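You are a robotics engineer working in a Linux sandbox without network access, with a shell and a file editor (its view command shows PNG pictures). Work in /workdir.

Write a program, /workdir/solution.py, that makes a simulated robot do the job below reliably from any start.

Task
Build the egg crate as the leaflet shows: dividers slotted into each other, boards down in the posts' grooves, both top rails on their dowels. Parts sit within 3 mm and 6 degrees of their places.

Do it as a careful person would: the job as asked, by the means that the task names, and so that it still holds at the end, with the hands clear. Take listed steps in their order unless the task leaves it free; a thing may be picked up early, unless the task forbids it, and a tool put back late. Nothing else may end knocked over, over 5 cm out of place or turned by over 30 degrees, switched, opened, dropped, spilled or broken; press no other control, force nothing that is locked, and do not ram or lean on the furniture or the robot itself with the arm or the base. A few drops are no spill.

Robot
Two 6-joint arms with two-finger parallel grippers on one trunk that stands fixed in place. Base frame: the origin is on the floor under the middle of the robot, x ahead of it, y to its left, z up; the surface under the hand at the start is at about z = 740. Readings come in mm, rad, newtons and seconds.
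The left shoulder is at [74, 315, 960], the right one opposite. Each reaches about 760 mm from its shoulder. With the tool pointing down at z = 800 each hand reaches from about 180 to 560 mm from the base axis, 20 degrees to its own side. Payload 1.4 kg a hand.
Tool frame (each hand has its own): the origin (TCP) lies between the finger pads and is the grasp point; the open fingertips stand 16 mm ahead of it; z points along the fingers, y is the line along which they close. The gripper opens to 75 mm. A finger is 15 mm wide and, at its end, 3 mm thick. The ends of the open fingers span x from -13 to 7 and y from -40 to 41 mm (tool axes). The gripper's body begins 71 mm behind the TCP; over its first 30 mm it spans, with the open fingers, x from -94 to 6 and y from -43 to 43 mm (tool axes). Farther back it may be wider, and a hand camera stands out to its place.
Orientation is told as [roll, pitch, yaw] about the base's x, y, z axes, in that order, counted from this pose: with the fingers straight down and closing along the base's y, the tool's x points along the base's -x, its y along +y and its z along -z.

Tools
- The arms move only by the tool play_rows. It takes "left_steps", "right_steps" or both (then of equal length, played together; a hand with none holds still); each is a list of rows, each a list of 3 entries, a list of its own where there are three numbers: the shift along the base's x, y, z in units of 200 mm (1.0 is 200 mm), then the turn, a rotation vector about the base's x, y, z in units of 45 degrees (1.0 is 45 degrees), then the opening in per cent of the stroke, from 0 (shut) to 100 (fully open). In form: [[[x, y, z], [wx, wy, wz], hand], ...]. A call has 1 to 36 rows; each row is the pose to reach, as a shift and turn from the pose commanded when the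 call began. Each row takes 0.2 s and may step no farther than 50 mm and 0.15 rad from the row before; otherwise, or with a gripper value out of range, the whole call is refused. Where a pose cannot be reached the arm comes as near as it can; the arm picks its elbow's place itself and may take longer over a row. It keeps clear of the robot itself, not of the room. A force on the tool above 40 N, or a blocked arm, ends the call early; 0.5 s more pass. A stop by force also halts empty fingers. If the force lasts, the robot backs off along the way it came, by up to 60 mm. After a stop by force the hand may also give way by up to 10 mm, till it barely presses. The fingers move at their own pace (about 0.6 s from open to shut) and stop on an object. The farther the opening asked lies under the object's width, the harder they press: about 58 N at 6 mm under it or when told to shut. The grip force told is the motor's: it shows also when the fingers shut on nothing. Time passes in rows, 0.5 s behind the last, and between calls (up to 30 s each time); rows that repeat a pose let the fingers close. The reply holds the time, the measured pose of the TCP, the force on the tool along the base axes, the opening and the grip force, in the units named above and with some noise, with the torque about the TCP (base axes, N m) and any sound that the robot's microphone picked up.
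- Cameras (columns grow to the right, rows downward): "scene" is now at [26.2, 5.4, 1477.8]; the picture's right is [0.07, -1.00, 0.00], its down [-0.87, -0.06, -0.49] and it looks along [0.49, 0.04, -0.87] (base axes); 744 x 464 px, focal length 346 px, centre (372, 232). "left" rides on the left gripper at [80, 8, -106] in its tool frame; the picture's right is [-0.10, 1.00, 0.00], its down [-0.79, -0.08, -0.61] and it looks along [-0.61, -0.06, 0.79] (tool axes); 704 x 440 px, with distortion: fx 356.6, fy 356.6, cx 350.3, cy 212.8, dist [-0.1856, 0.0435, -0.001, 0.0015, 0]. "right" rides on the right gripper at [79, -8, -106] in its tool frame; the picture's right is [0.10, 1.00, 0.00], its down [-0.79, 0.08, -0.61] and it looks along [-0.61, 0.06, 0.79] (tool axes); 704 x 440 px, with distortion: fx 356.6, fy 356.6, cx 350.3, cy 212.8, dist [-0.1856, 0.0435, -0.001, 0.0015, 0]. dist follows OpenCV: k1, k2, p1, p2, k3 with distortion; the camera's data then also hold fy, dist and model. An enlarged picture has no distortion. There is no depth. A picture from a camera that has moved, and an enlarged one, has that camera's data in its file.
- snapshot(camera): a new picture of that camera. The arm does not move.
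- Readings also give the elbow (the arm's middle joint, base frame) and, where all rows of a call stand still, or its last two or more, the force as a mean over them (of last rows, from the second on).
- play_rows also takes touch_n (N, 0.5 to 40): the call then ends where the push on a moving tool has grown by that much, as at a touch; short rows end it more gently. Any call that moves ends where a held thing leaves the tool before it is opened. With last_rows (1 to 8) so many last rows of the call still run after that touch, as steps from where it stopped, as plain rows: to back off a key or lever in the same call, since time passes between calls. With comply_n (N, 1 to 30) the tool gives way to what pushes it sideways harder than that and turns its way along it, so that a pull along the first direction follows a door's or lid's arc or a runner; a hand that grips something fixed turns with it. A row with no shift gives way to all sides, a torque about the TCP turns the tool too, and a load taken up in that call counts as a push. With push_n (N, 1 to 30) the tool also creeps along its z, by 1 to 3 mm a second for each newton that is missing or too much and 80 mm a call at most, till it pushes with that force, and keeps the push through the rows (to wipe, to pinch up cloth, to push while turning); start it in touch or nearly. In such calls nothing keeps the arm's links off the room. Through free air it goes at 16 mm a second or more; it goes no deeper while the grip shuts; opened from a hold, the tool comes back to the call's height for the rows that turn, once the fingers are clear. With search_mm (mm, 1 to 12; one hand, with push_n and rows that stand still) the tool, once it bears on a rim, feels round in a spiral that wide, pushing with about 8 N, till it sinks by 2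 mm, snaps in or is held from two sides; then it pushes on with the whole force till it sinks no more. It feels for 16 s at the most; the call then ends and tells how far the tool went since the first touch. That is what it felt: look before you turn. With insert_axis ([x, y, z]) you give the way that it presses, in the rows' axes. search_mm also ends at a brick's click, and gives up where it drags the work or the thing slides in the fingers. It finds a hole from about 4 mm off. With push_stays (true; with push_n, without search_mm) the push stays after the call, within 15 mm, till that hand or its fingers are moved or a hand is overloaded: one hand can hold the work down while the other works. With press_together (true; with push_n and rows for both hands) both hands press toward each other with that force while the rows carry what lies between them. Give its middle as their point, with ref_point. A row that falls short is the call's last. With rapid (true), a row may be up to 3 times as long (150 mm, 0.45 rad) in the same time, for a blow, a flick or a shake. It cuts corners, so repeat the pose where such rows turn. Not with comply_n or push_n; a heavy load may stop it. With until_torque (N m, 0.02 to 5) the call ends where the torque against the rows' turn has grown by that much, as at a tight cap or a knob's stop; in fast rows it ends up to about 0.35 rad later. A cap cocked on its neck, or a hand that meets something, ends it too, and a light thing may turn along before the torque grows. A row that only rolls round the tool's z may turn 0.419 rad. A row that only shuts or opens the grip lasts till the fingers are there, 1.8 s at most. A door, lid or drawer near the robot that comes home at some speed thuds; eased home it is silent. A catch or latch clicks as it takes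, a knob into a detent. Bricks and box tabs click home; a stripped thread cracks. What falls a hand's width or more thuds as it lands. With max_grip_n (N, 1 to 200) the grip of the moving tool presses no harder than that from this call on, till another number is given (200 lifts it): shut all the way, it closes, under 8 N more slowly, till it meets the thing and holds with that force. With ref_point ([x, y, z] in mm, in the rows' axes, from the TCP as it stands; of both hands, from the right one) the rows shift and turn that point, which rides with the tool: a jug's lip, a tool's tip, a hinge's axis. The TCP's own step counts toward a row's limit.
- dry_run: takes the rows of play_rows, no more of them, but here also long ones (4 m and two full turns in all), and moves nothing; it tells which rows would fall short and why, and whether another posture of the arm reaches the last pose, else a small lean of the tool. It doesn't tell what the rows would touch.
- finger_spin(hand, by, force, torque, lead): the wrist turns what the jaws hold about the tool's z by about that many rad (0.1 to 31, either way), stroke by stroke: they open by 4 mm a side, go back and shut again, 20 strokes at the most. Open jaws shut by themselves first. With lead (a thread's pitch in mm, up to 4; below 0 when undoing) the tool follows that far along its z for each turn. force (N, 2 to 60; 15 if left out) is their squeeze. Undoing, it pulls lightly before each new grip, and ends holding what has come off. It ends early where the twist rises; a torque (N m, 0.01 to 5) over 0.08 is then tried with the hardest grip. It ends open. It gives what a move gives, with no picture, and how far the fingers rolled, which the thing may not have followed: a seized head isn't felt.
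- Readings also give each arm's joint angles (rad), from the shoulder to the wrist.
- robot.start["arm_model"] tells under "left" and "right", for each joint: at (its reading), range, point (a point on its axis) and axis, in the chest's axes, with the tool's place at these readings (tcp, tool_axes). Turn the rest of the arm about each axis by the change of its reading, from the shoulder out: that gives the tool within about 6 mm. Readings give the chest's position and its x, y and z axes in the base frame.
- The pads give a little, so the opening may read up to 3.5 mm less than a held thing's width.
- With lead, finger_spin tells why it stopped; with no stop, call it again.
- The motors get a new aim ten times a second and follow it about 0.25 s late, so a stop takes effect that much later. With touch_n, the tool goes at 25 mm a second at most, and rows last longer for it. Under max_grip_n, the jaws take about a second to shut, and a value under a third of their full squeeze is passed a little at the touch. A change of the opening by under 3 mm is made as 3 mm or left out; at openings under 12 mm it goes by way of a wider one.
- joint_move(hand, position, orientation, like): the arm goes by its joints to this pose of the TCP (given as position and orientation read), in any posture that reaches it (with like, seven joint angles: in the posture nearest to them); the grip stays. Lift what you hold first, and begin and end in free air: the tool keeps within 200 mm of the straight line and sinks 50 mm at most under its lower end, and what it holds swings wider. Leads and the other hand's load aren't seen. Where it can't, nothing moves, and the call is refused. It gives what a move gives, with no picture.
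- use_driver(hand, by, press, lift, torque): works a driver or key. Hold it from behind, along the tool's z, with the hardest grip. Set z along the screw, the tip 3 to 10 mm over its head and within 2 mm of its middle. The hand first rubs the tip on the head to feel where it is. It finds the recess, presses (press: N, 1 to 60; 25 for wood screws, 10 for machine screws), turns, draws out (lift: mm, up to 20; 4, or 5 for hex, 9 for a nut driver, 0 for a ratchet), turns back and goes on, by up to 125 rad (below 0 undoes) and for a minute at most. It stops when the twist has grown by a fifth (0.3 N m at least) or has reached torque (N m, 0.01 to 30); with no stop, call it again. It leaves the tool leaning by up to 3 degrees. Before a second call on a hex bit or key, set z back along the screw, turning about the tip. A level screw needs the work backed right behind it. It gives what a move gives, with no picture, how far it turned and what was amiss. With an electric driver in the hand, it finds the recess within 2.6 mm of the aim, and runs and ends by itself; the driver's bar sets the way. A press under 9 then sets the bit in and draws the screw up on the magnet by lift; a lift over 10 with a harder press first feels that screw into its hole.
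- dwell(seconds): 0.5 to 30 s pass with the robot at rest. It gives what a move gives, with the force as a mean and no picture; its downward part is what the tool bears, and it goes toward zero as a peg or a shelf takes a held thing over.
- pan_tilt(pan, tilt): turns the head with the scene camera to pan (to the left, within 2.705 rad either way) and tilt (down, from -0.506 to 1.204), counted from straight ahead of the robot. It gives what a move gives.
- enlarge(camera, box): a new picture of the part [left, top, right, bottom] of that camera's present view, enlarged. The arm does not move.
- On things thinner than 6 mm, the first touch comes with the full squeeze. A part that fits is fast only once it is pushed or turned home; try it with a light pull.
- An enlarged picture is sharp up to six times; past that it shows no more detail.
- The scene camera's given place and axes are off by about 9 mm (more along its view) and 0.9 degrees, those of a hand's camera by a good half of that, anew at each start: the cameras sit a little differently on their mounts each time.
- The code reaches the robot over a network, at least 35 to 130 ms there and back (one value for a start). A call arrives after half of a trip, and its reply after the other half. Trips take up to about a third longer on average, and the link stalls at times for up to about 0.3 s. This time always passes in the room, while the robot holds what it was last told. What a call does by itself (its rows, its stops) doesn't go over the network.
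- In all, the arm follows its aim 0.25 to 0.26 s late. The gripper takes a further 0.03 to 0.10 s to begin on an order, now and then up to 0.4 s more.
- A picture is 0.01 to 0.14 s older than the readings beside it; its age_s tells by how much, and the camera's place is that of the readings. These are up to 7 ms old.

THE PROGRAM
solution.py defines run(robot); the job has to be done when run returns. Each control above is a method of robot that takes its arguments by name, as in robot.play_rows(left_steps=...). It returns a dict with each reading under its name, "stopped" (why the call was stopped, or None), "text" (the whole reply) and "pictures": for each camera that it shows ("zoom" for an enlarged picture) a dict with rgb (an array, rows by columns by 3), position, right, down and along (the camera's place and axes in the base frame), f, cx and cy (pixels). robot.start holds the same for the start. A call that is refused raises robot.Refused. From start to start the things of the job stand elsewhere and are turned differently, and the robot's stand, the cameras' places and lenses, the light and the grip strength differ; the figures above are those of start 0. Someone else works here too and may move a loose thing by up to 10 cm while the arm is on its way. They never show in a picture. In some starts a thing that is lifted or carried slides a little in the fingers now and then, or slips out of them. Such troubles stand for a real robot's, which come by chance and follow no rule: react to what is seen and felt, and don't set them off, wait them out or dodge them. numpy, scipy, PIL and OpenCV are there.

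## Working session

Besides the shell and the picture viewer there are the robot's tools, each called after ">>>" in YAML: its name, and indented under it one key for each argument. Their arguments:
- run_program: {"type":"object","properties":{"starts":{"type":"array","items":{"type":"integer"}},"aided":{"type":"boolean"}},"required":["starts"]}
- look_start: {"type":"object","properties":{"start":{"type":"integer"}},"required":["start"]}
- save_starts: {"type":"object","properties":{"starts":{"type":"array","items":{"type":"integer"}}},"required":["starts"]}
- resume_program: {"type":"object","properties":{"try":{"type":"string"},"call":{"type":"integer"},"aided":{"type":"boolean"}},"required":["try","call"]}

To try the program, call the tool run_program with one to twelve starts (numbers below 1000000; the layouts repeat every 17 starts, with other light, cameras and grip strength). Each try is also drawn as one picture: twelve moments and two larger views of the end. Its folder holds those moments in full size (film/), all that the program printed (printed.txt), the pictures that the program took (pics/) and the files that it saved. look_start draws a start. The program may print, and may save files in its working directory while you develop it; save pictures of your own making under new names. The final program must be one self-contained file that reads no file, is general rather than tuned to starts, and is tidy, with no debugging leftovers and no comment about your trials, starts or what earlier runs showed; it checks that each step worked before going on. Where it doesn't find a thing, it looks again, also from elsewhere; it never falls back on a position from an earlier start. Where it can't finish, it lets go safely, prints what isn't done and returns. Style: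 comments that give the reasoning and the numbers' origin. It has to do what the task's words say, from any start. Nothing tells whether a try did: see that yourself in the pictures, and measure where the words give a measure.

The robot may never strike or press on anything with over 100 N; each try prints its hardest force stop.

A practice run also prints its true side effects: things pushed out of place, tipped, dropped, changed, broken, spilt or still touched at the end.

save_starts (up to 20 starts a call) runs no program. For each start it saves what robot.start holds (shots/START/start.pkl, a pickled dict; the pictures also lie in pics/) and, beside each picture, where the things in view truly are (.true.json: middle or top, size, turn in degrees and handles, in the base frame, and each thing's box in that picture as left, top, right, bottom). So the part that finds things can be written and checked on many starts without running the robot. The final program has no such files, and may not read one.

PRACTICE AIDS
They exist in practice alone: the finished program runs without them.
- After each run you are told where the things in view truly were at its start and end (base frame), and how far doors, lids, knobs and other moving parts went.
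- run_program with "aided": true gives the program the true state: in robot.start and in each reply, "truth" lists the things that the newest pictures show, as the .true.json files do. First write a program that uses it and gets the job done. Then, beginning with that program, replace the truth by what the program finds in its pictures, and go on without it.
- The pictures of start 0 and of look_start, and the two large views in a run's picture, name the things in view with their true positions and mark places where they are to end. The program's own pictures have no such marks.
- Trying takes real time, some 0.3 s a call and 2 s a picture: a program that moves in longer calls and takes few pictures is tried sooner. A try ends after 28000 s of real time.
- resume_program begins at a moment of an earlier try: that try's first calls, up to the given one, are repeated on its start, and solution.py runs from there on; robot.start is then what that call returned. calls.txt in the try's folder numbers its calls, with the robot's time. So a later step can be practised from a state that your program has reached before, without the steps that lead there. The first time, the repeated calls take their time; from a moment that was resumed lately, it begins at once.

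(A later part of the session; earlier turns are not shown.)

```bash
cd /workdir; cat src/60_plan.py
```

```text
# ----------------------------------------------------------------------------
# Planning: grasps, the order of the parts, where the work should lie, and the arms' ways
# ----------------------------------------------------------------------------
NEVER = 1000.0  # the cost of what cannot be done
MARGIN = 7.0  # between each open finger and the part
HANDOVER_COST, HANDOVER_WAY = 8.0, 80.0  # as against a poor hold; the straight way in and out of each hand
HAND_TURNS = np.array([rot(EZ * heading * DEG) @ rot(EX * lean * DEG) @ rot(-EY * tilt * DEG) @ DOWN
                       for heading in range(0, 360, 20) for lean in range(-60, 61, 20) for tilt in range(-20, 61, 20)])


@cache
def grasp_pose(height, depth, heading, tilt):
    """The tool with its lowest corner depth under a height, and the pads' ends about the z axis."""
    back = (TIP - 6) * np.sin(tilt) * np.array([np.cos(heading), np.sin(heading), 0])
    return tool_pose(EZ * (height + TIP * np.cos(tilt) + 7 * abs(np.sin(tilt)) - depth) - back, heading, tilt)


class Grasps:
    """Tool poses in a thing's axes, each with the width gripped, the opening before that, its depth and a cost.

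    hold is square to the faces; take may slant off them to reach farther, and the pads then square the thing up."""

    def __init__(self, *columns):
        self.columns = self.hold, self.take, self.width, self.opening, self.depth, self.cost = columns

    def __getitem__(self, which):
        return Grasps(*(column[which] for column in self.columns))

    def square(self):
        return self[np.abs(self.take - self.hold).max((1, 2)) < 1e-6]


def grasps_at(spots, leans=(0,), skews=(0,), tilts=(-15, -8, 0, 8, 15, 22, 29, 35, 40, 45, 50)):
    """A spot is (frame, height, width, depth, cost): the pads close along the frame's y on what stands there."""
    rows = []
    for (frame, height, width, depth, cost), lean, skew in product(spots, leans, skews):
        # At the height of a thing, a tilted finger is up to 30 mm wide.
        opening = round((width + 30 * abs(np.sin(skew * DEG))) / np.cos(skew * DEG) + 2 * MARGIN)
        rise = abs(np.sin(lean * DEG))
        if skew and opening > STROKE or rise * width > height / 2:
            continue
        # The lean tips the thing over a lower edge, which leaves the low finger no deeper.
        slant = pose(EZ * rise * opening / 2, rot(EZ * skew * DEG) @ rot(EX * lean * DEG))
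        for heading, tilt in product((0, np.pi), tilts):
            hold = grasp_pose(height, depth, heading, tilt * DEG)
            rows.append((frame @ hold, frame @ slant @ hold, width, min(opening, STROKE), depth,
                         cost + (tilt / 40) ** 2 + abs(lean) ** 0.5 + abs(skew) / 10))
    return Grasps(*(np.array(column) for column in zip(*rows)))


def part_grasps(kind, offsets, depth, leans=(0,)):
    """Off the middle, the weight turns a part in the pads, and one end of it is less well guided."""
    return grasps_at([(flat(x, 0, 0, axis), kind.size[2], kind.size[1], depth, (x / 50) ** 2)
                      for x in offsets for axis in ((0, QUARTER) if kind is POST else (0,))], leans)


@cache
def pinches(kind):
    """Every way to get hold of a part, however it lies; those for building are only a few of them."""
    spots = []
    for R in SQUARE_TURNS[SQUARE_TURNS[:, :, 0].sum(1) > 0]:
        length, width, height = np.abs(R.T) @ kind.size
        offsets = np.linspace(-1, 1, 2 * int(length / 50) + 1) * max(length / 2 - 12, 0)
        # On a thin board the fingertips go right down to the table.
        for x, depth in product(offsets if width <= BOARD_HEIGHT else (), (min(height + 0.5, 11), 18)):
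            spots.append((kind.middle @ pose(R=R) @ pose((x, 0, -height / 2)), height, width, depth,
                          (x / 60) ** 2 + (18 - depth) / 8))
    return grasps_at(spots, (0, -7, 7, -14, 14) if kind is RAIL else (0,), (0, -15, 15, -35, 35),
                     (-45, -30, -15, 0, 15, 30, 45, 55))


# The offsets keep the fingers off the slots and the dividers that cross. The ribs let a board lean by 5 degrees.
GRASPS = {LONG: part_grasps(LONG, (-26, 26), 22),
          CROSS: part_grasps(CROSS, (-7, 0, 7), 18, (0, -3, 3)),
          POST: part_grasps(POST, (0,), 26),
          SIDE: part_grasps(SIDE, (-26, 0, 26), 19),
          END: part_grasps(END, (-13, 0, 13), 20, (0, -3, 3)),
          RAIL: part_grasps(RAIL, (-55, -28, 0, 28, 55), 10.5, (0, -7, 7, -14, 14)),
          # The floor is dragged by a pair of clips, a stand by an empty pair of ribs.
          FLOOR: grasps_at([(flat(a * CLIP_X, b * CLIP_Y, 0, axis), CLIP_HEIGHT, width, 7.5, cost)
                            for a, b in SIGNS for axis, width, cost in ((0, 14, 0), (QUARTER, 24, 0.5))])}
GRASPS.update({rack: grasps_at([(flat(x, T[1, 3], 0), 22, kind.size[1] + 17.4, 11, (x / 30) ** 2 + abs(T[1, 3]) / 80)
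                                for kind, T in rack.stock for x in (-30, 0, 30)]) for rack in RACKS[:2]})
# How far above its place a part first meets what guides it.
ENTRY = {LONG: CLIP_HEIGHT, CROSS: DIVIDER_HEIGHT, POST: TENON, SIDE: POST_HEIGHT + DOWEL, END: POST_HEIGHT + DOWEL,
         RAIL: DOWEL}
# Half the distance between the two points at which a part meets its guides, and what it meets there.
SPAN = {LONG: CLIP_X, CROSS: CLIP_Y, POST: 7, SIDE: SIDE.size[0] / 2, END: END.size[0] / 2, RAIL: POST_Y}
MATES = {LONG: FLOOR, CROSS: LONG, POST: FLOOR, SIDE: POST, END: POST, RAIL: POST}


class Gate:
    """A rim that a part passes at a height over its place; slack is how far off it may be, along and across.

    With end 1 or -1 only that end passes it, and the part dips by so much towards its end 1.
    The gate goes with the parts that form the rim, by up to follows along and across."""

    def __init__(self, kind, height, slack, end=0, dip=0.0, along=0.0, follows=(50, 50)):
        self.height, self.slack, self.follows = height, slack, np.array(follows) * (height > 0)
        self.ends = [(end + 1) // 2] if end else [0, 1]
        self.pose = pose((along, 0, height + end * dip), rot(EY * dip / SPAN[kind]))


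def gates(kind, low=0, leaning=False):
    """The gates of a kind of part from the top down, the floor's face last. The chamfers take about 1.5 mm."""
    if kind in (SIDE, END):
        # The dowels leave 2 mm at either end, the grooves 0.5 mm without a chamfer that way. So one corner
        # goes in first, well inside its groove, and then lies against its post while the other follows.
        return [Gate(kind, POST_HEIGHT + DOWEL, (0.8, 1)), Gate(kind, POST_HEIGHT, (0.8, 0.5), 1, 3.25, -2.1),
                Gate(kind, POST_HEIGHT, (0.8, 0.6), -1, 3.25, 1.6), Gate(kind, 0, None)]
    if kind is CROSS:
        # Two dividers meet at their edges, and again where the edges reach the slots' ends. From there on
        # the cross divider, its low end first, draws the long ones into line and sets them upright.
        slots = [Gate(kind, SLOT_END, (0.6, 1), end, 3.75 * low, follows=(50, 1.5)) for end in (low, -low)]
        plumb = Gate(kind, SLOT_END - 7, (0.8, 1), follows=(0, 1.5)) if leaning else slots[1]
        return [Gate(kind, DIVIDER_HEIGHT, (0.9, 0.5)), *slots, plumb, Gate(kind, 0, (1.5, 0.6))]
    if kind is LONG:
        return [Gate(kind, CLIP_HEIGHT, (1.5, 0.5)), Gate(kind, 0, (1, 3))]
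    return [Gate(kind, ENTRY[kind], (0.45, 0.45)), Gate(kind, 0, None)]


def turns(kind, right_only=False):
    """The ways round that a part may go into a place, each with a cost.

    A post that the wrist cannot bring round from the block goes in facing another way, and is turned from there."""
    if kind is POST:
        return [(flat(0, 0, 0, i * QUARTER), 9 * (i > 0)) for i in range(1 if right_only else 4)]
    return [(np.eye(4), 0), (flat(0, 0, 0, np.pi), 0)]


def reach_cost(arm, tools, rise, spare=2 * DEG):
    """Grows as a joint nears its limit, at the tool poses or that much above them, and on the other arm's side.

    It also grows near a pose at which something has gone wrong, so that the next go is a different one."""
    room = np.minimum(*(headroom(arm.true_angles(shifted(tools, EZ * z)) - arm.errors[:6]) for z in (0, rise)))
    # Within 10 degrees of a limit the small moves of fitting may run into it.
    cost = sum(weight * np.maximum(1 - room / (zone * DEG), 0) ** 2 for weight, zone in ((2, 25), (8, 10)))
    cost += np.maximum(-arm.side * tools[..., 1, 3] / 90 - 1, 0) ** 2
    for T in arm.mishaps:
        apart_mm, apart_rad = (tools - T)[..., :2, 3], (tools - T)[..., :3, :3] / np.sqrt(2)
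        cost += 3 * np.exp(-((apart_mm / 30) ** 2).sum(-1) - ((apart_rad / (15 * DEG)) ** 2).sum((-1, -2)))
    return np.where(room > spare, cost, NEVER)


def gap_cost(gap):
    return np.where(gap > 2, 3 * np.maximum(1 - gap / 12, 0) ** 2, NEVER)


def hand_gaps(tools, openings, bodies, which=True):
    """The open gripper's clearance from the table and the bodies at each tool pose (at those in which only)."""
    gaps = np.full(len(tools), 30.0)
    for opening in np.unique(openings):
        some = (openings == opening) & which
        if some.any():
            gaps[some] = clearance(carried(tools[some], gripper_balls(opening)), bodies, table=TABLE - 2)
    return gaps


def apart(balls, others):
    """The smallest gap between two sets of balls."""
    return (cdist(balls[:, :3], others[:, :3]) - balls[:, 3:] - others[:, 3]).min()


def oddness(kind, hold):
    """How unlike the grasps for building a hold is; 8 mm or 12 degrees from the nearest one count as 1."""
    D = inv(hold) @ GRASPS[kind].hold
    turn = np.linalg.norm(rotvec(D[:, :3, :3]), axis=1)
    return ((np.linalg.norm(D[:, :3, 3], axis=1) / 8) ** 2 + (turn / (12 * DEG)) ** 2).min()


def slide_path(start, goal, timing=1.0):
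    """Poses from start to goal on the table; the turn comes early for a timing under 1 and late for one over it."""
    turn = wrap(yaw_of(goal) - yaw_of(start))
    return np.array([flat(*(start[:3, 3] + s * (goal - start)[:3, 3]), yaw_of(start) + turn * s ** timing)
                     for s in np.linspace(0, 1, 13)])


def footprint(thing, family):
    """The outlines of a thing and of all that rides on it, in its own axes."""
    return np.vstack([carried(inv(thing.world) @ part.world, outline_balls(part, 20)) for part in family])


class Move:
    """Which arm takes which part, by which grasp, and where to."""

    def __init__(self, arm, part, grasp, place=None):
        self.arm, self.part, self.grasp, self.place = arm, part, grasp, place


def cheapest_of(options):
    """Of (cost, anything) the one with the lowest cost; None in place of what cannot be done."""
    return min([(NEVER, None), *options], key=lambda option: option[0])


class Planner(Bench):
    def loose(self, kind):
        return [t for t in self.things if t.kind is kind and t.place is None]

    def vacant(self, kind):
        taken = [t.place[:3, 3] for t in self.things if t.kind is kind and t.place is not None]
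        return [place for place in kind.places if not any(np.allclose(place[:3, 3], p) for p in taken)]

    def free_arms(self):
        return [arm for arm in self.arms if arm.held is None]

    def tied(self):
        """Until a cross divider ties them, the long ones tip over in their clips at a breath, by 12 degrees."""
        return len(self.vacant(CROSS)) < len(CROSS.places)

    def passages(self, kind):
        """All poses over its place that a part may have to take, that in the place last."""
        lows = (1, -1) if kind is CROSS and not self.tied() else (0,)
        return np.array([gate.pose for low in lows for gate in gates(kind, low)])[:, None]

    def entered(self, part):
        """The vacant place between whose guides a part stands, if any."""
        for place, (turn, _) in product(self.vacant(part.kind), turns(part.kind, True)):
            off = twist_between(self.floor.world @ place @ turn, part.world)
            if (np.abs(off) < spread((8, 6, ENTRY[part.kind] - 2), 15)).all():
                return place @ turn
        return None

    # -- parts
    def next_move(self, parts):
        """The first move of the cheapest order for these parts of one kind; None if none of them is in reach."""
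        kind = parts[0].kind
        grasps, places = GRASPS[kind], self.vacant(kind)
        ghosts = [Frame(place, kind.shape, self.floor) for place in places]
        others = self.obstacles(*parts)

        def costs(tools, rise, own, peers):
            """By arm and grasp for the reach and the room at the last tools; by peer, should it stand there."""
            reach = np.array([reach_cost(arm, tools, rise).max(0) for arm in self.arms])
            gaps = [hand_gaps(tools[-1], grasps.opening, bodies, reach.min(0) < NEVER)
                    for bodies in [others] + [[peer] * (peer is not own) for peer in peers]]
            return reach + gap_cost(gaps[0]), gap_cost(np.array(gaps[1:]))

        way = self.passages(kind)
        picks = [costs(part.world @ grasps.take[None], 20, part, parts) for part in parts]
        puts = [[costs(ghost.world @ turn @ way @ grasps.hold, 8, ghost, ghosts) for turn, _ in turns(kind)]
                for ghost in ghosts]

        @cache
        def cheapest(waiting, empty):
            options = [(NEVER * len(empty), None)]
            filled = [j for j in range(len(places)) if j not in empty]
            # The middle cross divider goes first: it ties the long ones together with the least leverage.
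            for j, i in product(empty[:1] if kind is CROSS else empty, waiting):
                pick = grasps.cost + picks[i][0] + picks[i][1][list(waiting)].max(0)
                rest = cheapest(tuple(k for k in waiting if k != i), tuple(k for k in empty if k != j))[0]
                for (turn, extra), (put, blocked) in zip(turns(kind), puts[j]):
                    total = extra + pick + put + blocked[filled].max(0, initial=0)
                    a, g = np.unravel_index(total.argmin(), total.shape)
                    if total[a, g] < NEVER:
                        options.append((total[a, g] + rest, Move(self.arms[a], parts[i], grasps[g], places[j] @ turn)))
            return min(options, key=lambda option: option[0])

        return cheapest(tuple(range(len(parts))), tuple(range(len(places))))[1]

    def deliveries(self, arm, part, grasps, lenient=False):
        """The places that come next for a part, and by place and grasp the cost of putting it there."""
        kind = part.kind
        way, places, costs = self.passages(kind), [], []
        for place, (turn, extra) in product(self.vacant(kind)[:1 if kind is CROSS else None], turns(kind)):
            places.append(place @ turn)
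            tools = self.floor.world @ place @ turn @ way @ grasps.hold
            cost = extra + reach_cost(arm, tools, 8, (1 if lenient else 3) * DEG).max(0)
            gaps = hand_gaps(tools[-1], grasps.opening, self.obstacles(part), cost < NEVER)
            costs.append(cost + gap_cost(gaps + 4 * lenient))
< truncated lines 270-282 >
...tips may touch what the part lies on.
                gaps = hand_gaps(tools[some] @ pose(-EZ * 4), grasps.opening[some], around)
                for g, gap in zip(some[gaps > 2], gaps[gaps > 2]):
                    held = tools[g] @ inv(grasps.hold[g])
                    rising = carried(np.array([shifted(held, EZ * z) for z in (6, 40, 80)]), outline_balls(part))
                    cost[g] += gap_cost(gap) + 6 * (clearance(rising, around, table=0).min() < 0)
                    found.append((cost[g], Move(arm, part, grasps[g])))
                if len(found) > 10 * count:
                    break
            options += sorted(found, key=lambda option: option[0])[:count]
        return options

    def fetch(self, part):
        """A move for a part that no grasp for building reaches: some pinch, to be followed by a handover if need be."""
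        options = []
        for cost, move in self.pickings(part):
            direct = self.deliveries(move.arm, part, move.grasp[None])[1].min() + oddness(part.kind, move.grasp.hold)
            options.append((cost + min(direct, self.handover(move.arm, part, move.grasp)[0]), move))
        return cheapest_of(options)[1]

    def handover(self, giver, part, grasp):
        """(cost, move) for the other hand to take over a part in the air; the move's place is in the room."""
        taker, grasps, options = giver.partner, GRASPS[part.kind].square(), []
        hold, opening = grasp.hold, grasp.opening
        backs = np.array([pose(-EZ * back) for back in (0, 30, HANDOVER_WAY)])
        mine = np.vstack(carried(hold @ backs, gripper_balls(opening)))
        gaps = np.array([apart(mine, np.vstack(carried(T @ backs, gripper_balls(o))))
                         for T, o in zip(grasps.hold, grasps.opening)])
        # Each hand may be 5 mm off in a posture that no picture has shown yet.
        worth = grasps.cost + gap_cost((gaps - 8) / 2) + self.deliveries(taker, part, grasps)[1].min(0)
        grasps, worth = grasps[worth < NEVER], worth[worth < NEVER]

        def strain(arm, tools):
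            return sum(reach_cost(arm, tools @ back, 0) for back in backs[::2]) + 6 * (1 + tools[..., 2, 2]) ** 2

        poses = np.array([pose((x, y, 925), R) for x in (330, 400, 470) for y in (-70, 0, 70)
                          for R in HAND_TURNS @ hold[:3, :3].T]) @ inv(part.kind.middle)
        # Should the part fall, it had better not be near the table's edge.
        own = strain(giver, poses @ hold) + 5 * np.maximum(1 - on_grid(self.open_table, poses[:, :3, 3]) / 100, 0)
        poses, own = poses[own < NEVER], own[own < NEVER]
        total = own[:, None] + worth + strain(taker, poses[:, None] @ grasps.hold)
        for k, g in zip(*np.unravel_index(np.argsort(total, axis=None)[:150:3], total.shape)):
            hands, limbs = zip(*[(carried(T, gripper_balls(o)), arm_balls(arm.links(arm.solve(T)))) for arm, T, o in (
                (giver, poses[k] @ hold, opening), (taker, poses[k] @ grasps.hold[g], grasps.opening[g]))])
            everything = np.vstack([*hands, carried(poses[k], outline_balls(part))])
            gap = min(clearance(everything, self.obstacles(part), enough=50),
                      apart(limbs[0], np.vstack([hands[1], limbs[1]])), apart(limbs[1], hands[0]))
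            options.append((HANDOVER_COST + total[k, g] + gap_cost((gap - 20) / 2), Move(taker, part, grasps[g], poses[k])))
        return cheapest_of(options)

    def build_cost(self, floors):
        """What the rest of the job would cost in reach with the floor at each of these poses."""
        # The fingers need about 30 mm between the crate and the trunk.
        nearest = carried(floors, outline_balls(self.floor, 1e3))[..., 0].min(1)
        total, level = gap_cost(nearest - self.trunk.shape.boxes[0, 1, 0] - 30), pose(EZ * FLOOR_TOP)
        built = [Frame(level, FLOOR.shape)]
        for kind in LEAFLET:
            grasps, parts, places = GRASPS[kind].square(), self.loose(kind), self.vacant(kind)
            # A place that neither arm reaches is bad enough to rule a pose out if there is any other.
            table = np.full((len(parts), len(places), len(floors)), NEVER / 10)
            for arm in self.arms:
                picks = np.reshape([reach_cost(arm, t.world @ grasps.hold, 20) for t in parts], (-1, len(grasps.hold)))
                # A part that is out of reach will be brought nearer on its side, or handed over from the other.
                for pick, part in zip(picks, parts):
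                    if pick.min() >= NEVER and part.world[1, 3] * arm.side > 0:
                        pick[:] = 0
                picks = np.minimum(picks, 3 * HANDOVER_COST)
                for (j, place), (turn, extra) in product(enumerate(places), turns(kind)):
                    tools = place @ turn @ grasps.hold
                    cost = extra + grasps.cost + gap_cost(hand_gaps(level @ tools, grasps.opening, built))
                    some = np.flatnonzero(cost < NEVER)
                    put = cost[some] + reach_cost(arm, floors[:, None] @ tools[some], ENTRY[kind] + 10)
                    table[:, j] = np.minimum(table[:, j], (picks[:, None, some] + put).min(2, initial=NEVER))
            total = total + np.min([sum((table[i, j] for j, i in enumerate(order)), np.zeros(len(floors)))
                                    for order in permutations(range(len(parts)), len(places))], 0)
            built += [Frame(level @ place, kind.shape) for place in kind.places]
        return total

    # -- sliding the floor or a stand
    def fixed_round(self, thing):
        """All but the parts that lie on the table, which can be lifted out of the way."""
        return [t for t in self.strangers(thing) if t.parent is not None or t.kind not in LEAFLET]

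    def room_for(self, thing, poses):
        """The gap that a thing at each pose leaves to the table's edge and to all that is fixed."""
        balls = carried(poses, footprint(thing, self.family(thing)))
        base = balls[:, balls[0, :, 2] < TABLE + 2, :3]
        return np.minimum(clearance(balls, self.fixed_round(thing), table=0, enough=50),
                          on_grid(self.open_table, base).min(1) + 5)

    def handle(self, thing, path):
        """The arm and the grasp that can follow the longest start of a path, and how many poses that is."""
        grasps, options = GRASPS[thing.kind], []
        tools = path[:, None] @ grasps.hold
        riders = [t for t in self.family(thing) if t is not thing]
        own = grasps.cost + gap_cost(hand_gaps(tools[0], grasps.opening, riders))
        around = self.fixed_round(thing) + [self.trunk, self.wall]
        for arm in self.free_arms():
            cost = np.maximum.accumulate(reach_cost(arm, tools, 12) + own)
            for k in range(0, len(path), 2):
                cost[k:] += gap_cost(hand_gaps(tools[k], grasps.opening, around, cost[k] < NEVER) - 5) / 3
            count = (cost < NEVER / 3).sum(0)
            best = (cost[count - 1, np.arange(len(count))] - 1.5 * count + NEVER * (count == 0)).argmin()
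            options.append((count[best], -cost[count[best] - 1, best], arm, best))
        count, _, arm, grasp = max(options, key=lambda option: option[:2])
        return arm, grasps[grasp], count

    def best_slide(self, thing, goals, worth):
        """The free path, if any, to the goal that is best by worth(goals), by its room and by the way's length."""
        start = thing.world
        goals = np.concatenate([[start], goals])
        room = self.room_for(thing, goals)
        least = min(12, room[0] - 3)
        goals, room = goals[room > least], room[room > least]
        way = (np.linalg.norm((goals - start)[:, :2, 3], axis=1) / 150
               + np.abs(wrap(np.arctan2(goals[:, 1, 0], goals[:, 0, 0]) - yaw_of(start))) / (60 * DEG))
        cost = worth(goals) + 3 * np.maximum(1 - room / 45, 0) ** 2 + way + 2 * (way > 1e-6)
        for k in np.argsort(cost)[:300]:
            if cost[k] >= NEVER:
                break
            if k == 0:
                return goals[:1]
            for timing in (1, 2.5, 0.4):
                path = slide_path(start, goals[k], timing)
                if self.room_for(thing, path).min() > least and self.handle(thing, path)[2] > 4:
                    return path
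        return None

    def floor_slide(self):
        """Both arms have to reach all round the crate, which they do only between them and near the robot."""
        yaw = yaw_of(self.floor.world)
        goals = np.array([flat(x, y, FLOOR_TOP, yaw + wrap(a * DEG - yaw, np.pi)) for x in range(300, 521, 20)
                          for y in range(-80, 141, 20) for a in range(-105, 16, 15)])
        return self.best_slide(self.floor, goals, self.build_cost)

    def stand_slide(self, stand):
        grasps = [(inv(stand.world) @ t.world @ GRASPS[t.kind].hold, GRASPS[t.kind].cost)
                  for t in self.family(stand) if t is not stand]
        arm = self.left if stand.world[1, 3] > 0 else self.right
        goals = np.array([shifted(stand.world @ flat(0, 0, 0, a * DEG), (x, y, 0)) for x in range(-200, 1, 20)
                          for y in range(-120, 121, 20) for a in (-30, -15, 0, 15, 30)])
        return self.best_slide(stand, goals, lambda poses: sum(
            (reach_cost(arm, poses[:, None] @ tools, 30) + 4 * cost).min(1) for tools, cost in grasps))

    def in_the_way(self, thing, path):
        swept = carried(path, footprint(thing, self.family(thing)))
        return [t for t in self.strangers(thing) if t.parent is None and t.kind in LEAFLET
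                and clearance(swept, [t], table=0).min() < 18]

    def lay_aside(self, part, pickings, swept=()):
        """Of (cost, move) the best one, with a place on the table that is clear of the swept frames."""
        around = self.obstacles(part)
        spots = np.array([flat(x, y, TABLE, a * DEG) for x in range(200, 541, 20) for y in range(-600, 601, 30)
                          for a in range(0, 360, 15)]) @ part.lying()
        balls = carried(spots, outline_balls(part, 30))
        edge = on_grid(self.open_table, balls[..., :3]).min(1)
        spots, balls, edge = spots[edge > 20], balls[edge > 20], edge[edge > 20]
        room = clearance(balls, around + list(swept), table=0, enough=70)
        # Out to the side it is in no one's way later; under the trunk it could not be lifted again.
        worth = 3 * (1 - room / 70) ** 2 + 3 * (1 - np.minimum(edge / 90, 1)) - np.abs(spots[:, 1, 3]) / 500
        worth += np.linalg.norm((spots - part.world)[:, :2, 3], axis=1) / 400
        worth += 20 * (room < 25) + NEVER * ((room < 8) | (balls[..., 0].min(1) < self.trunk.shape.boxes[0, 1, 0] + 15))
        options = []
        for cost, move in pickings:
            tools = spots @ move.grasp.hold
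            total = cost + worth + reach_cost(move.arm, tools, 40)
            for k in np.argsort(total)[:60:4]:
                gap = clearance(carried(tools[k], gripper_balls(move.grasp.opening)), around, table=0)
                options.append((total[k] + gap_cost(gap - 8), Move(move.arm, part, move.grasp, spots[k])))
        cost, move = cheapest_of(options)
        if cost > NEVER / 2:
            raise Halt(f"there is no room to lay the {part.name} aside")
        return move

    # -- the arms' ways
    def body_balls(self, arm, q):
        frames = arm.links(q)
        hand = [gripper_balls(round(arm.width))]
        if arm.held:
            hand.append(carried(arm.held.local, outline_balls(arm.held)))
        return np.concatenate([carried(frames[6], np.vstack(hand)), arm_balls(frames)], -2)

    def gaps(self, arm, path):
        """The clearance of an arm, with what it holds, from everything else at each set of joint angles."""
        balls = self.body_balls(arm, path)
        other = self.body_balls(arm.partner, arm.partner.q)
        return np.minimum(clearance(balls, self.obstacles(arm.hand)), [apart(b, other) for b in balls])

    def ladder(self, arm, q, level):
        """The lack of room, and the joint angles, on the way straight up to a level; under the trunk it first steps out."""
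        T, options = arm.links(q)[-1], []
        for out in (0, 30):
            rungs = np.vstack([q] + [drawn_in(arm.solve(shifted(T, (out, 0, z))))
                                     for z in np.arange(level - T[2, 3], 5, -20)[::-1]])
            gaps = self.gaps(arm, rungs)
            options.append((3 * (min(gaps[0], 8) - 2 - gaps.min()), rungs))
            if options[0][0] <= 0 or T[0, 3] > 280:
                break
        return min(options, key=lambda option: option[0])

    def route(self, arm, goal):
        """The lack of room, and three legs of joint angles: up, over everything as low as will do, and down."""
        options = []
        # A part that has fallen may stick up anywhere.
        for level in range(940 if self.missing else 780, 1061, 20):
            lacks, (up, down) = zip(*(self.ladder(arm, q, level) for q in (arm.q, goal)))
            over = np.linspace(up[-1], down[-1], int(np.abs(down[-1] - up[-1]).max() / (3 * DEG)) + 3)
            options.append((max(25 - self.gaps(arm, over).min(), *lacks), [up[1:], over[1:], down[::-1][1:]]))
            if options[-1][0] <= 0:
                break
        short, legs = min(options, key=lambda option: option[0])
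        return short, [leg for leg in legs if len(leg)]

    def best_view(self, arm, tools, liking):
        """(cost, joint angles) for the best of these tool poses to take a picture from."""
        q = arm.solve(tools)
        gaps = clearance(self.body_balls(arm, q), self.obstacles(arm.hand))
        cost = reach_cost(arm, tools, 0) + gap_cost(gaps - 15) - liking
        return cost.min(), q[cost.argmin()]

    def lookout(self, arm):
        """Joint angles at which the idle hand's camera sees the crate from the side, out of the other's way.

        The fingers leave only the top of its picture clear, which looks nearly along the tool."""
        azimuths, distances = np.array(list(product((90, 100, 110, 120), (290, 330)))).T
        tools = [tool_pose(apply(flat(*self.floor.world[:3, 3], away), (distance, 0, 250)), away + np.pi, 46 * DEG)
                 for away, distance in zip(arm.side * azimuths * DEG, distances)]
        return self.best_view(arm, np.array(tools), azimuths / 100 + distances / 200)[1]

    def overlook(self, spot, seen_along):
        """An arm and its joint angles for a picture of a spot, from another side than the pictures so far."""
        tools = np.array([tool_pose(spot, heading * DEG, tilt * DEG) @ pose(-EZ * 190 / np.cos(tilt * DEG))
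                          for heading in range(0, 360, 30) for tilt in (0, 15, 30, 45)])
        novelty = 4 * np.minimum(cdist(tools[:, :3, 2], seen_along).min(1), 0.7) - 4 * (1 + tools[:, 2, 2])
        cost, q, arm = min(((*self.best_view(arm, tools, novelty), arm) for arm in self.free_arms()),
                           key=lambda option: option[0])
        return arm, q
```

```bash
cd /workdir; cat src/20_parts.py; cat dev/hook.py dev/drop.py; head -20 src/10_geometry.py
```

```text
# ----------------------------------------------------------------------------
# The kit. All sizes were measured in enlarged pictures; the order and the places are the leaflet's.
# Boards, dividers and rails have their origin in the middle of the lower edge, x along, z up.
# ----------------------------------------------------------------------------
TABLE = 740.0
FLOOR_TOP = TABLE + 18
POST_X, POST_Y, POST_HEIGHT, TENON, DOWEL = 105.0, 79.0, 70.0, 14.0, 13.0
CLIP_X, CLIP_Y, CLIP_HEIGHT = 78.0, 26.0, 10.0
SLOT_X, SLOT_DEPTH, DIVIDER_HEIGHT, BOARD_HEIGHT = 52.0, 26.0, 50.0, 68.0
SLOT_END = DIVIDER_HEIGHT - SLOT_DEPTH
SIGNS = [(1, 1), (-1, 1), (-1, -1), (1, -1)]


def floor_shape():
    """Origin in the middle of the top face; four sockets and four pairs of chamfered clips."""
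    shape = Shape().block((-125, -99, -18), (125, 99, 0), rims=(1,))
    cheek = np.array([(2.4, 0), (7, 0), (7, CLIP_HEIGHT), (3.9, CLIP_HEIGHT), (2.4, 7)])
    for a, b in SIGNS:
        shape.prism(square(a * POST_X, b * POST_Y, 7.4), 2, -15, 0, hole=True, rims=(1,), sides=False)
        x, y = a * CLIP_X, b * CLIP_Y
        for c in (-1, 1):
            shape.prism(cheek * (c, 1) + (y, 0), 0, x - 12, x + 12)
            shape.solid((x - 12, y + c * 2.4, 0), (x + 12, y + c * 7, 7))
            shape.solid((x - 12, y + c * 3.9, 0), (x + 12, y + c * 7, CLIP_HEIGHT))
    return shape


def divider_shape(half, slots, open_up):
    """The slots are 4.8 wide, with mouths chamfered by 1.5 over 3.5."""
    def level(below_mouth):
        return DIVIDER_HEIGHT - below_mouth if open_up else below_mouth

    notch = [(-3.9, 0), (-2.4, 3.5), (-2.4, SLOT_DEPTH), (2.4, SLOT_DEPTH), (2.4, 3.5), (3.9, 0)]
    outline = [(half, DIVIDER_HEIGHT), (-half, DIVIDER_HEIGHT), (-half, 0)]
    outline += [(x + dx, depth) for x in slots for dx, depth in notch] + [(half, 0)]
    shape = Shape().prism([(x, level(depth)) for x, depth in outline], 1, -2, 2)
    shape.solid((-half, -2, level(DIVIDER_HEIGHT)), (half, 2, level(SLOT_DEPTH)))
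    teeth = [-half] + [x + dx for x in slots for dx in (-2.4, 2.4)] + [half]
    for a, b in zip(teeth[::2], teeth[1::2]):
        shape.solid((a, -2, 0), (b, 2, DIVIDER_HEIGHT))
    return shape


def post_shape():
    """Origin in the middle of the shoulder; the grooves, 6 deep, are in the +x and +y faces."""
    def section(g):
        return [(-12, -12), (12, -12), (12, -g), (6, -g), (6, g), (12, g),
                (12, 12), (g, 12), (g, 6), (-g, 6), (-g, 12), (-12, 12)]

    top = POST_HEIGHT
    shape = Shape().prism(section(3.4), 2, 0, top - 3, rims=(0,))
    shape.prism(section(4.6), 2, 0, top, rims=(1,), sides=False)
    for lo, hi in [((-12, -12), (6, 6)), ((-12, -12), (12, -3.4)), ((-12, -12), (-3.4, 12)), ((3.4, 3.4), (12, 12))]:
        shape.solid((*lo, 0), (*hi, top))
    shape.prism(circle(0, 0, 4.5, 24), 2, top, top + DOWEL - 1.4, smooth=True, rims=())
    shape.prism(circle(0, 0, 3.1), 2, top, top + DOWEL, rims=(1,), sides=False)
    shape.solid((-3.6, -3.6, top), (3.6, 3.6, top + DOWEL - 1))
    shape.prism(square(0, 0, 7), 2, 3 - TENON, 0, rims=())
    return shape.solid((-7, -7, -TENON), (7, 7, 0))


def rail_shape():
    shape = Shape().block((-94, -12, 0), (94, 12, 14))
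    for y in (-POST_Y, POST_Y):
        shape.prism(circle(y, 0, 4.9), 2, 0, 14, hole=True, sides=False)
    return shape


SQUARE_TURNS = Rotation.create_group("O").as_matrix().round()  # the 24 ways in which a box can lie


class Kind:
    """A kind of part: its shape, its colour, its main box and its places on the floor."""

    def __init__(self, name, shape, colour, length, thickness, height, places):
        self.name, self.shape, self.colour, self.places = name, shape, colour, places
        self.size, self.stock = np.array([length, thickness, height], float), []
        self.middle = pose(EZ * height / 2)

    def alike(self):
        """The poses in which the main box fills the same room."""
        return [self.middle @ pose(R=R) @ inv(self.middle) for R in SQUARE_TURNS
                if np.allclose(np.abs(R) @ self.size, self.size)]


def board_shape(length):
    return Shape().block((-length / 2, -3, 0), (length / 2, 3, BOARD_HEIGHT))


QUARTER = np.pi / 2
FLOOR = Kind("floor", floor_shape(), "pale", 250, 198, 0, [])
LONG = Kind("long divider", divider_shape(100, (-SLOT_X, 0, SLOT_X), True), "wood", 200, 4, DIVIDER_HEIGHT,
            [flat(0, y, 0) for y in (-CLIP_Y, CLIP_Y)])
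CROSS = Kind("cross divider", divider_shape(74, (-CLIP_Y, CLIP_Y), False), "wood", 148, 4, DIVIDER_HEIGHT,
             [flat(x, 0, 0, QUARTER) for x in (0, -SLOT_X, SLOT_X)])
# Each post turns its grooves towards its two neighbours.
POST = Kind("post", post_shape(), "brown", 24, 24, POST_HEIGHT,
            [flat(a * POST_X, b * POST_Y, 0, (i + 2) * QUARTER) for i, (a, b) in enumerate(SIGNS)])
SIDE = Kind("side board", board_shape(197), "red", 197, 6, BOARD_HEIGHT, [flat(0, y, 0) for y in (-POST_Y, POST_Y)])
END = Kind("end board", board_shape(145), "red", 145, 6, BOARD_HEIGHT,
           [flat(x, 0, 0, QUARTER) for x in (-POST_X, POST_X)])
RAIL = Kind("top rail", rail_shape(), "orange", 188, 24, 14,
            [flat(x, 0, POST_HEIGHT, QUARTER) for x in (-POST_X, POST_X)])
LEAFLET = [LONG, CROSS, POST, SIDE, END, RAIL]


class Thing(Frame):
    """A part or a rack. A part rides on its rack, on the hand that holds it or on the floor."""

    def __init__(self, kind, local, parent=None):
        super().__init__(local, kind.shape, parent, kind.name)
        self.kind, self.place = kind, None
        self.restless = False  # whether it may jump by more than a fit can follow
        self.fallen = False
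        self.doubt = self.wander = sliding(1.5, 0.5)  # now, and what comes on top by the next look

    def lying(self):
        """The pose on a level at height 0 in which it lies on the side that now faces down most."""
        R = SQUARE_TURNS[(SQUARE_TURNS[:, 2] @ self.world[2, :3]).argmax()]
        middle = R @ self.kind.middle[:3, 3]
        return pose((-middle[0], -middle[1], -(self.shape.boxes @ R[2]).min()), R)

    def over_table(self):
        """The heights of its main box's corners, the lowest first."""
        box = box_points(-self.kind.size / 2, self.kind.size / 2, 1e3)
        return np.sort(apply(self.world @ self.kind.middle, box)[:, 2]) - TABLE

    def rest_on_table(self):
        lie = self.lying()
        level = self.world @ inv(lie)
        self.parent, self.local, self.restless = None, flat(*level[:2, 3], TABLE, yaw_of(level)) @ lie, False
        self.doubt, self.wander = sliding(4, 3, lie), sliding(1.5, 0.5, lie)


class Rack:
    """A kind of rack: its shape and what stands in it, as (kind, pose in the rack)."""

    def __init__(self, name, shape, stock):
        self.name, self.shape, self.stock, self.colour = name, shape, stock, None


def stand(name, kinds):
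    """A plate of 8 with a pair of ribs every 38, which leaves a board 0.7 of play a side."""
    half = 19 * len(kinds)
    shape, stock = Shape().block((-60, -half, 0), (60, half, 8), rims=(1,)), []
    for i, kind in enumerate(kinds):
        y, gap = 38 * i + 19 - half, kind.size[1] / 2 + 0.7
        for side in (-1, 1):
            near, far = sorted((y + side * gap, y + side * (gap + 8)))
            shape.block((-50, near, 8), (50, far, 22), rims=(1,))
        stock.append((kind, flat(0, y, 8)))
    return Rack(name, shape, stock)


RACKS = [stand("short stand", [LONG, LONG, SIDE, SIDE]),
         stand("long stand", [CROSS, CROSS, CROSS, END, END]),
         Rack("post block", Shape().block((-115, -28, 0), (115, 28, 16), rims=(1,)),
              [(POST, flat(58 * i - 87, 0, 16, -QUARTER * (1 + i % 2))) for i in range(4)])]
# ---- development hooks: log file and overlays
import time as _time, traceback as _tb, sys as _sys, pickle as _pickle
np.set_printoptions(precision=2,suppress=True,linewidth=200)
_L=open('log.txt','w'); _S={'n':0,'clock':0,'calls':0,'depth':0,'pulses':0}
def _log(*a):
    print('%4d %6.1f'%(_S['calls'],_S['clock']),' '*_S['depth'],*a,file=_L); _L.flush()
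def _f(v): return '['+' '.join('%.1f'%x for x in np.ravel(v))+']'
def _tw(t): return _f(np.r_[t[:3],t[3:]/DEG])
def _draw(view,marks):
    im=np.ascontiguousarray(view.rgb[:,:,::-1]).copy()
    b=view.blind>0; im[b]=im[b]*.8+(50,0,0)
    for m in marks:
        if m.view is view:
            for p,w in zip(m.uv,m.residuals(1.)[1]):
                cv2.circle(im,tuple((p*8).round().astype(int)),5,(0,255,0) if w>.15 else (255,0,255),-1,cv2.LINE_AA,3)
    return cv2.copyMakeBorder(im,0,max(0,470-im.shape[0]),0,0,0)[:470]
class _Robot:
    def __init__(s,r): s._r=r
    def __getattr__(s,k):
        v=getattr(s._r,k)
        if k in('start','Refused'): return v
        def f(**kw):
            _S['calls']+=1
            out=v(**kw); _S['clock']=out.get('clock',_S['clock']); _S['last']=out
            rest=' '.join(l for l in out['text'].split('\n') if not l.startswith(('clock','left_','right_','chest','head pan')))
            if out.get('stopped'): _log('STOPPED',k,rest[:300])
            elif k=='play_rows' and any(w in rest for w in('thud','click','sound','short','hear')): _log('TEXT',rest[:300])
            return out
        return f
def _wrap(cls,name,after=None,before=None):
    if not hasattr(cls,name): return
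    f=getattr(cls,name)
    def g(self,*a,**k):
        c=before(self,*a,**k) if before else _log(name,*[getattr(x,'name',None) or getattr(getattr(x,'part',0),'name','') for x in a])
        _S['depth']+=1
        try: r=f(self,*a,**k)
        except Exception as e:
            _S['depth']-=1
            if after and name=='look': after(self,c,None,*a,**k)
            _log(name,'RAISED',type(e).__name__,e) if not hasattr(e,'_seen') else 0
            if not isinstance(e,Halt) and not hasattr(e,'_seen'): _log(_tb.format_exc()[-600:])
            e._seen=1; raise
        _S['depth']-=1
        if after: after(self,c,r,*a,**k)
        return r
    setattr(cls,name,g)
def _b_look(self,views,*w,**k): return [a.hand.local for a in self.arms],[t.local for t in w],_time.time()
def _a_look(self,c,r,views,*w,**k):
    _S['n']+=1
    s='look#%d %.1fs'%(_S['n'],_time.time()-c[2])+''.join(' %d/%.2f'%support([m]) for m in self.marks)
    for a,T in zip(self.arms,c[0]):
        d=twist_between(T,a.hand.local)
        if np.abs(d).max()>0 and views[0].camera is a.camera: s+=' hand'+_tw(d)
    for t,T in zip(w,c[1]): s+=' %s %d/%.2f'%(t.name[:5],*support(self.marks,t))+(_tw(twist_between(T,t.local)) if t.parent is not None else _f(twist_between(T,t.local)[[0,1,5]]*(1,1,1/DEG)))
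    if w and _S.get('place') is not None and w[0].kind in LEAFLET and self.floor in w: s+=' AT'+_tw(twist_between(self.floor.world@_S['place'],w[0].world))
    if w and w[0].parent is None: s+=' @'+_f(np.r_[w[0].world[:2,3],yaw_of(w[0].world)/DEG])+' z%.1f'%[a for a in self.arms if views[0].camera is a.camera or views[0].camera is self.head][0].hand.world[2,3]
    _log(s)
    cv2.imwrite('look%03d.jpg'%_S['n'],np.hstack([_draw(v,self.marks) for v in views]),[cv2.IMWRITE_JPEG_QUALITY,88])
_wrap(Bench,'look',_a_look,_b_look)
_wrap(Bench,'seek',lambda self,c,r,v,s,sc,f,l:_log('  seek moved',f.name or 'hand',_tw(twist_between(c,f.local))) if r else 0,lambda self,v,s,sc,f,l:f.local)
def _b_ins(self,arm,part,place): _S['place']=place; _log('insert',part.name,_f(place[:2,3]))
_wrap(Job,'insert',None,_b_ins)
for _n in('pick','watch','park','let_go','slide','recover','put_down','take_stock','hand_over','clear_away','set_aside','inspect','finish','lose','slide_back'): _wrap(Job,_n)
_wrap(Job,'drag',lambda self,c,r,arm,t,path:_log('dragged',_f(np.r_[t.world[:2,3],yaw_of(t.world)/DEG]),'goal',_f(np.r_[path[-1][:2,3],yaw_of(path[-1])/DEG])),lambda self,arm,t,path:_log('drag',arm.name,t.name,_f(np.r_[t.world[:2,3],yaw_of(t.world)/DEG]),len(path)))
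def _a_grip(self,c,r,arm,thing,g,*a,**k): _log('gripped',arm.width,'w%.0f d%.0f cost %.1f'%(g.width,g.depth,g.cost),'q',_f(arm.q/DEG))
_wrap(Job,'grip',_a_grip)
_wrap(Job,'lower',lambda self,c,r,arm,part,goal,*a,**k:_log('lowered',_f(c),'->',_tw(twist_between(goal,part.world))),lambda self,arm,part,goal,*a,**k:self.heights(part,goal))
_P=open('pulses.txt','w')
def _b_pulse(self,c): _S['pulses']+=1; _S['bk']=self.stickiness.copy(); return self.q
def _a_pulse(self,c,r,ch):
    sw=_sys._getframe(2).f_code.co_name!='settle'
    if sw: _log('swing',_f(ch[1]/DEG*10),_f((self.q-c)/DEG*10))
    print(_S['calls'],self.side,int(sw),int(self.held is not None),*['%.3f'%v for v in np.r_[c,ch,_S['bk'][(ch<0).astype(int),np.arange(6)],self.q-c]/DEG],file=_P); _P.flush()
_wrap(Arm,'pulse',_a_pulse,_b_pulse)
_wrap(Job,'thread',lambda self,c,r,*a:0 if r else _log('RETREAT'),lambda self,arm,*a:_log('thread q',_f(arm.q/DEG)))
_wrap(Arm,'settle',lambda self,c,r,goal,*a,**k:_log('settle',c[1],_S['pulses']-c[0],'pulses -> %.2f'%r,_tw(twist_between(goal,self.hand.world))),lambda self,goal,*a,**k:(_S['pulses'],_tw(twist_between(goal,self.hand.world))))
_wrap(Bench,'find_fingers',lambda self,c,r,arm,*a:_log('fingers',r,_tw(twist_between(c,arm.camera.local))),lambda self,arm,*a:arm.camera.local)
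def _a_kit(self,c,r,*a):
    _log('kit',[(t.name,_f(np.r_[t.world[:2,3],yaw_of(t.world)/DEG]),'%.2f'%support(self.marks,t)[1]) for t in self.things if t.parent is None])
_wrap(Bench,'find_kit',_a_kit)
_wrap(Job,'prepare',lambda self,c,r:[_log(a.name,'errors',_f(a.errors[:12]/DEG),_tw(a.errors[12:18]),_tw(a.errors[18:])) for a in self.arms])
def _a_seat(self,c,r,part):
    _log('seat',part.name,'OK' if part.place is not None else 'NO',_tw(twist_between(self.floor.world@c,part.world)) if c is not None else 'not entered')
_wrap(Job,'seat',_a_seat,lambda self,part:self.entered(part))
_wrap(Job,'advance',None,lambda self,kind:None)
_wrap(Job,'turn_to_fit',lambda self,c,r,part,*a,**k:_log('turned',part.name,_tw(twist_between(c,part.local))) if not np.allclose(c,part.local) else 0,lambda self,part,*a,**k:part.local)
def _a_ff(self,c,r,part): _log('found',part.name,_f((part.world@part.kind.middle)[:3,3]),'up',_f(part.world[2,:3]*10),'on',part.parent and part.parent.name)
_wrap(Job,'find_fallen',_a_ff)
_locate=locate
def locate(kind,clues,chart,last,reach,rng):
    t0=_time.time(); T,s=_locate(kind,clues,chart,last,reach,rng); _S['loc']=_S.get('loc',0)+1; job=_S['job']
    _log('locate#%d %.0fs'%(_S['loc'],_time.time()-t0),kind.name,'score %.2f'%s,_f((T@kind.middle)[:3,3]),'up',_f(T[2,:3]*10))
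    views=[c.view for c in clues]; p=Thing(kind,T); ms=[Marks(v,[p],job.things+[p]) for v in views]; ms=[m for m in ms if len(m.uv)]
    for m in ms: m.search(4)
    cv2.imwrite('loc%03d.jpg'%_S['loc'],np.hstack([_draw(v,ms) for v in views[-2:]]),[cv2.IMWRITE_JPEG_QUALITY,88])
    _pickle.dump(dict(kind=kind.name,last=last,reach=reach,T=T,open=job.open_table,things=[(t.name,t.world) for t in job.things],
        views=[dict(rgb=cv2.imencode('.png',v.rgb)[1],f=v.f,centre=v.centre,dist=v.dist,blind=np.packbits(v.blind),T=v.camera.world) for v in views]),open('loc%03d.pkl'%_S['loc'],'wb'))
    return T,s
_wrap(Job,'prepare',None,lambda self:_S.update(job=self))
def _a_way(self,c,r,part,place):
    if part.kind is CROSS and not self.tied(): _log('  leans',_f(self.rims(CROSS,place,SLOT_END)),'ends',r[1].ends,'plumb',r[3].height)
_wrap(Job,'way_in',_a_way,lambda *a:0)
_run=run
def run(robot):
    t0=_time.time()
    try: _run(_Robot(robot))
    except Exception: _log(_tb.format_exc()); print(_tb.format_exc()[-700:])
    _log('END real %.0f s'%(_time.time()-t0))
# ---- development only: opens the fingers on the way, to practise the recovery
DROP_CHANCE = 0.15
_route,_travel,_dropped=Planner.route,Job.travel,[]
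def _travel_drop(self,arm,goal,**k):
    rng=_S.setdefault('rng',np.random.default_rng(int(abs(self.robot.start['left_position'][0])*1000)))
    part=arm.held
    if part is None or part in _dropped or _sys._getframe(1).f_code.co_name not in('insert','put_down'): return _travel(self,arm,goal,**k)
    _dropped.append(part)
    if rng.random()>DROP_CHANCE: return _travel(self,arm,goal,**k)
    path=np.vstack([arm.q]+self.route(arm,drawn_in(goal))[1]); P=chain(arm.shoulder,path)[-1][:,:3,3]
    way=np.r_[0,np.cumsum(np.linalg.norm(np.diff(P,axis=0),axis=1))]; n=max(2,np.searchsorted(way,way[-1]*rng.random()**1.5))
    arm.follow(path[1:n+1]); _log('INDUCED DROP',part.name,_f(part.world[:3,3]))
    arm.held=None; arm.open_to(arm.width+16); arm.play([arm.q]*2); arm.held=part; arm.open_to(0); arm.play([arm.q]*3)
    raise Halt('induced drop did not fall')
Job.travel=_travel_drop
from contextlib import suppress
from functools import cache, partial
from itertools import permutations, product

import cv2
import numpy as np
from scipy.linalg import block_diag
from scipy.spatial.distance import cdist
from scipy.spatial.transform import Rotation

# ----------------------------------------------------------------------------
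# Poses: 4 x 4 matrices, millimetres and radians
# ----------------------------------------------------------------------------
DEG = np.pi / 180
EX, EY, EZ = np.eye(3)


def unit(v):
    v = np.asarray(v, float)
    return v / np.maximum(np.linalg.norm(v, axis=-1, keepdims=True), 1e-12)
```

```bash
cd /workdir; sed -n 266,285p src/60_plan.py; ls runs/026/42 | head -20; ls runs/026/42/pics | head -8; ls runs; cat dev/t17.py; cat dev/lg.sh; cat dev/ed.py
```

```text
            tools = self.floor.world @ place @ turn @ way @ grasps.hold
            cost = extra + reach_cost(arm, tools, 8, (1 if lenient else 3) * DEG).max(0)
            gaps = hand_gaps(tools[-1], grasps.opening, self.obstacles(part), cost < NEVER)
            costs.append(cost + gap_cost(gaps + 4 * lenient))
        return places, np.array(costs)

    def pickings(self, part, count=6):
        """The cheapest few pinches of each free arm for a part as it lies, as (cost, move)."""
        grasps, around, options = pinches(part.kind), self.obstacles(part), []
        tools = part.world @ grasps.take
        # The hand comes from above, and the pads can turn only what lies free under it.
        grasps, tools = grasps[tools[:, 2, 2] < -0.45], tools[tools[:, 2, 2] < -0.45]
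        for arm in self.free_arms():
            cost = grasps.cost + reach_cost(arm, tools, 20) + 3 * (1 + tools[:, 2, 2])
            found = []
            for some in np.array_split(np.argsort(cost)[:(cost < NEVER).sum()], 20):
                # The fingertips may touch what the part lies on.
                gaps = hand_gaps(tools[some] @ pose(-EZ * 4), grasps.opening[some], around)
                for g, gap in zip(some[gaps > 2], gaps[gaps > 2]):
                    held = tools[g] @ inv(grasps.hold[g])
002_start1
003_start0
004_start0
005_start0
006_start0
007_start0
008_start0
009_start0
010_start0
011_start0
012_start0
012_start1
012_start2
013_start3
013_start4
013_start5
014_start0
015_start10
015_start12
015_start13
015_start3
015_start6
015_start9
016_start15
016_start7
017_start15
017_start7
018_start0
018_start11
018_start6
018_start7
019_start11
020_start17
020_start18
020_start19
020_start20
020_start21
020_start22
020_start25
020_start26
021_start13
021_start15
021_start17
021_start20
021_start21
021_start26
021_start7
021_start8
022_start14
022_start16
022_start23
022_start24
022_start27
022_start28
022_start29
022_start30
022_start31
022_start32
023_start13
024_start14
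024_start24
024_start27
024_start32
024_start33
024_start38
024_start41
024_start45
025_start14
025_start19
025_start24
025_start27
025_start34
025_start35
025_start36
025_start37
025_start38
025_start39
025_start40
025_start45
026_start42
026_start43
026_start44
026_start46
026_start47
026_start48
026_start49
026_start50
exec(open('/workdir/dev/base.py').read())
class R: Refused=KeyError
def bench(i):
    r=R(); r.start=pickle.load(open(f'/workdir/shots/{i}/start.pkl','rb')); b=Job(r)
    b.things=layout(i); b.floor=[t for t in b.things if t.kind is FLOOR][0]
    for a in b.arms: a.errors[:]=0; a.errors[12]=float(__import__("os").environ.get("SH",0))
    p=r.start['pictures']['scene']; v=View(p,Frame(given_pose(p))); b.open_table=Survey(v).open_table(b.things)
    for a in b.arms: go(b,a,b.rest_angles(a),False)
    return b
def go(b,a,q,plan=True):
    if plan:
        pass
    a.q=q; a.hand.local=a.links(q)[-1]
def fmt(T): return '(%d,%d,%d)'%(T[0,3],T[1,3],yaw_of(T)/DEG)
# a kinematic stand-in for the robot
def _follow(a,path,*k,**kw): a.q=np.array(path[-1]); a.hand.local=a.links(a.q)[-1]; return True
Arm.follow=_follow; Arm.play=lambda a,aims,**k:True; Arm.synchronise=lambda a:None; Arm.settle=lambda a,goal,*k:(_follow(a,[a.solve(goal)]),0)[1]
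def _open(a,o): a.width=min(o,75) if o else a.last
Arm.open_to=_open
Job.view=lambda *a,**k:None; Job.look=lambda *a,**k:None; Job.turn_to_fit=lambda *a,**k:None; Job.inspect=lambda s:None
_grip=Job.grip
def grip(s,arm,t,g,*a):
    arm.last=g.width-1; _grip(s,arm,t,g,*a); slant=np.linalg.norm(rotvec((inv(g.hold)@g.take)[:3,:3]))/DEG
    print(' %s:%s%.1f%s'%(t.name[:2],arm.name[0],g.cost,'/%.0f'%slant if slant>1 else ''),end='')
Job.grip=grip
_ins=Job.insert
def ins(s,arm,part,place): _ins(s,arm,part,place); print("e%d"%(arm.q[2]/DEG) if arm.q[2]<-30*DEG else "",end="")
Job.insert=ins
def drag(s,arm,t,path): hold=inv(t.world)@arm.hand.world; t.local=path[-1]; _follow(arm,[arm.solve(t.world@hold)]); print(fmt(t.world),end='')
Job.drag=drag
Job.thread=lambda s,arm,part,place:_follow(arm,[arm.solve(s.floor.world@place@inv(part.local))])
_ho=Job.hand_over
def ho(s,m): print(' HO',end=''); _ho(s,m)
Job.hand_over=ho
if __name__=='__main__':
  for i in map(int,sys.argv[1:]):
    b=bench(i); t0=time.time(); print(i,end='')
    try: b.build()
    except Halt as e: print('  HALT',e)
    print(' left',len(b.undone()),'t %.1f'%(time.time()-t0),flush=True)
#!/bin/bash
# lg.sh run/start [from] [to] : compact log
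sed -n "${2:-1},${3:-9999}p" /workdir/runs/${1/\//_start}/log.txt | sed -E 's/^ *([0-9]+) +[0-9.]+ +/\1 /; s/ [0-9.]+s / /; s/-0\.0/0/g; s/0\.0\b/0/g; s/\b0\./\./g; s/ floor [0-9]+\/[0-9.]+//' | cut -c1-${W:-200}
def sub(p,*pairs):
    p='/workdir/'+p; s=open(p).read()
    for a,b in zip(pairs[::2],pairs[1::2]):
        assert s.count(a)==1,(p,a,s.count(a))
        s=s.replace(a,b)
    open(p,'w').write(s)
def between(p,a,b,new):
    """replace from the start of a up to (not including) b"""
    p='/workdir/'+p; s=open(p).read()
    assert s.count(a)==1,(p,a,s.count(a))
    i=s.index(a); j=s.index(b,i+1) if b else len(s)
    open(p,'w').write(s[:i]+new+s[j:])ls: cannot access 'runs/026/42': No such file or directory
ls: cannot access 'runs/026/42/pics': No such file or directory
```

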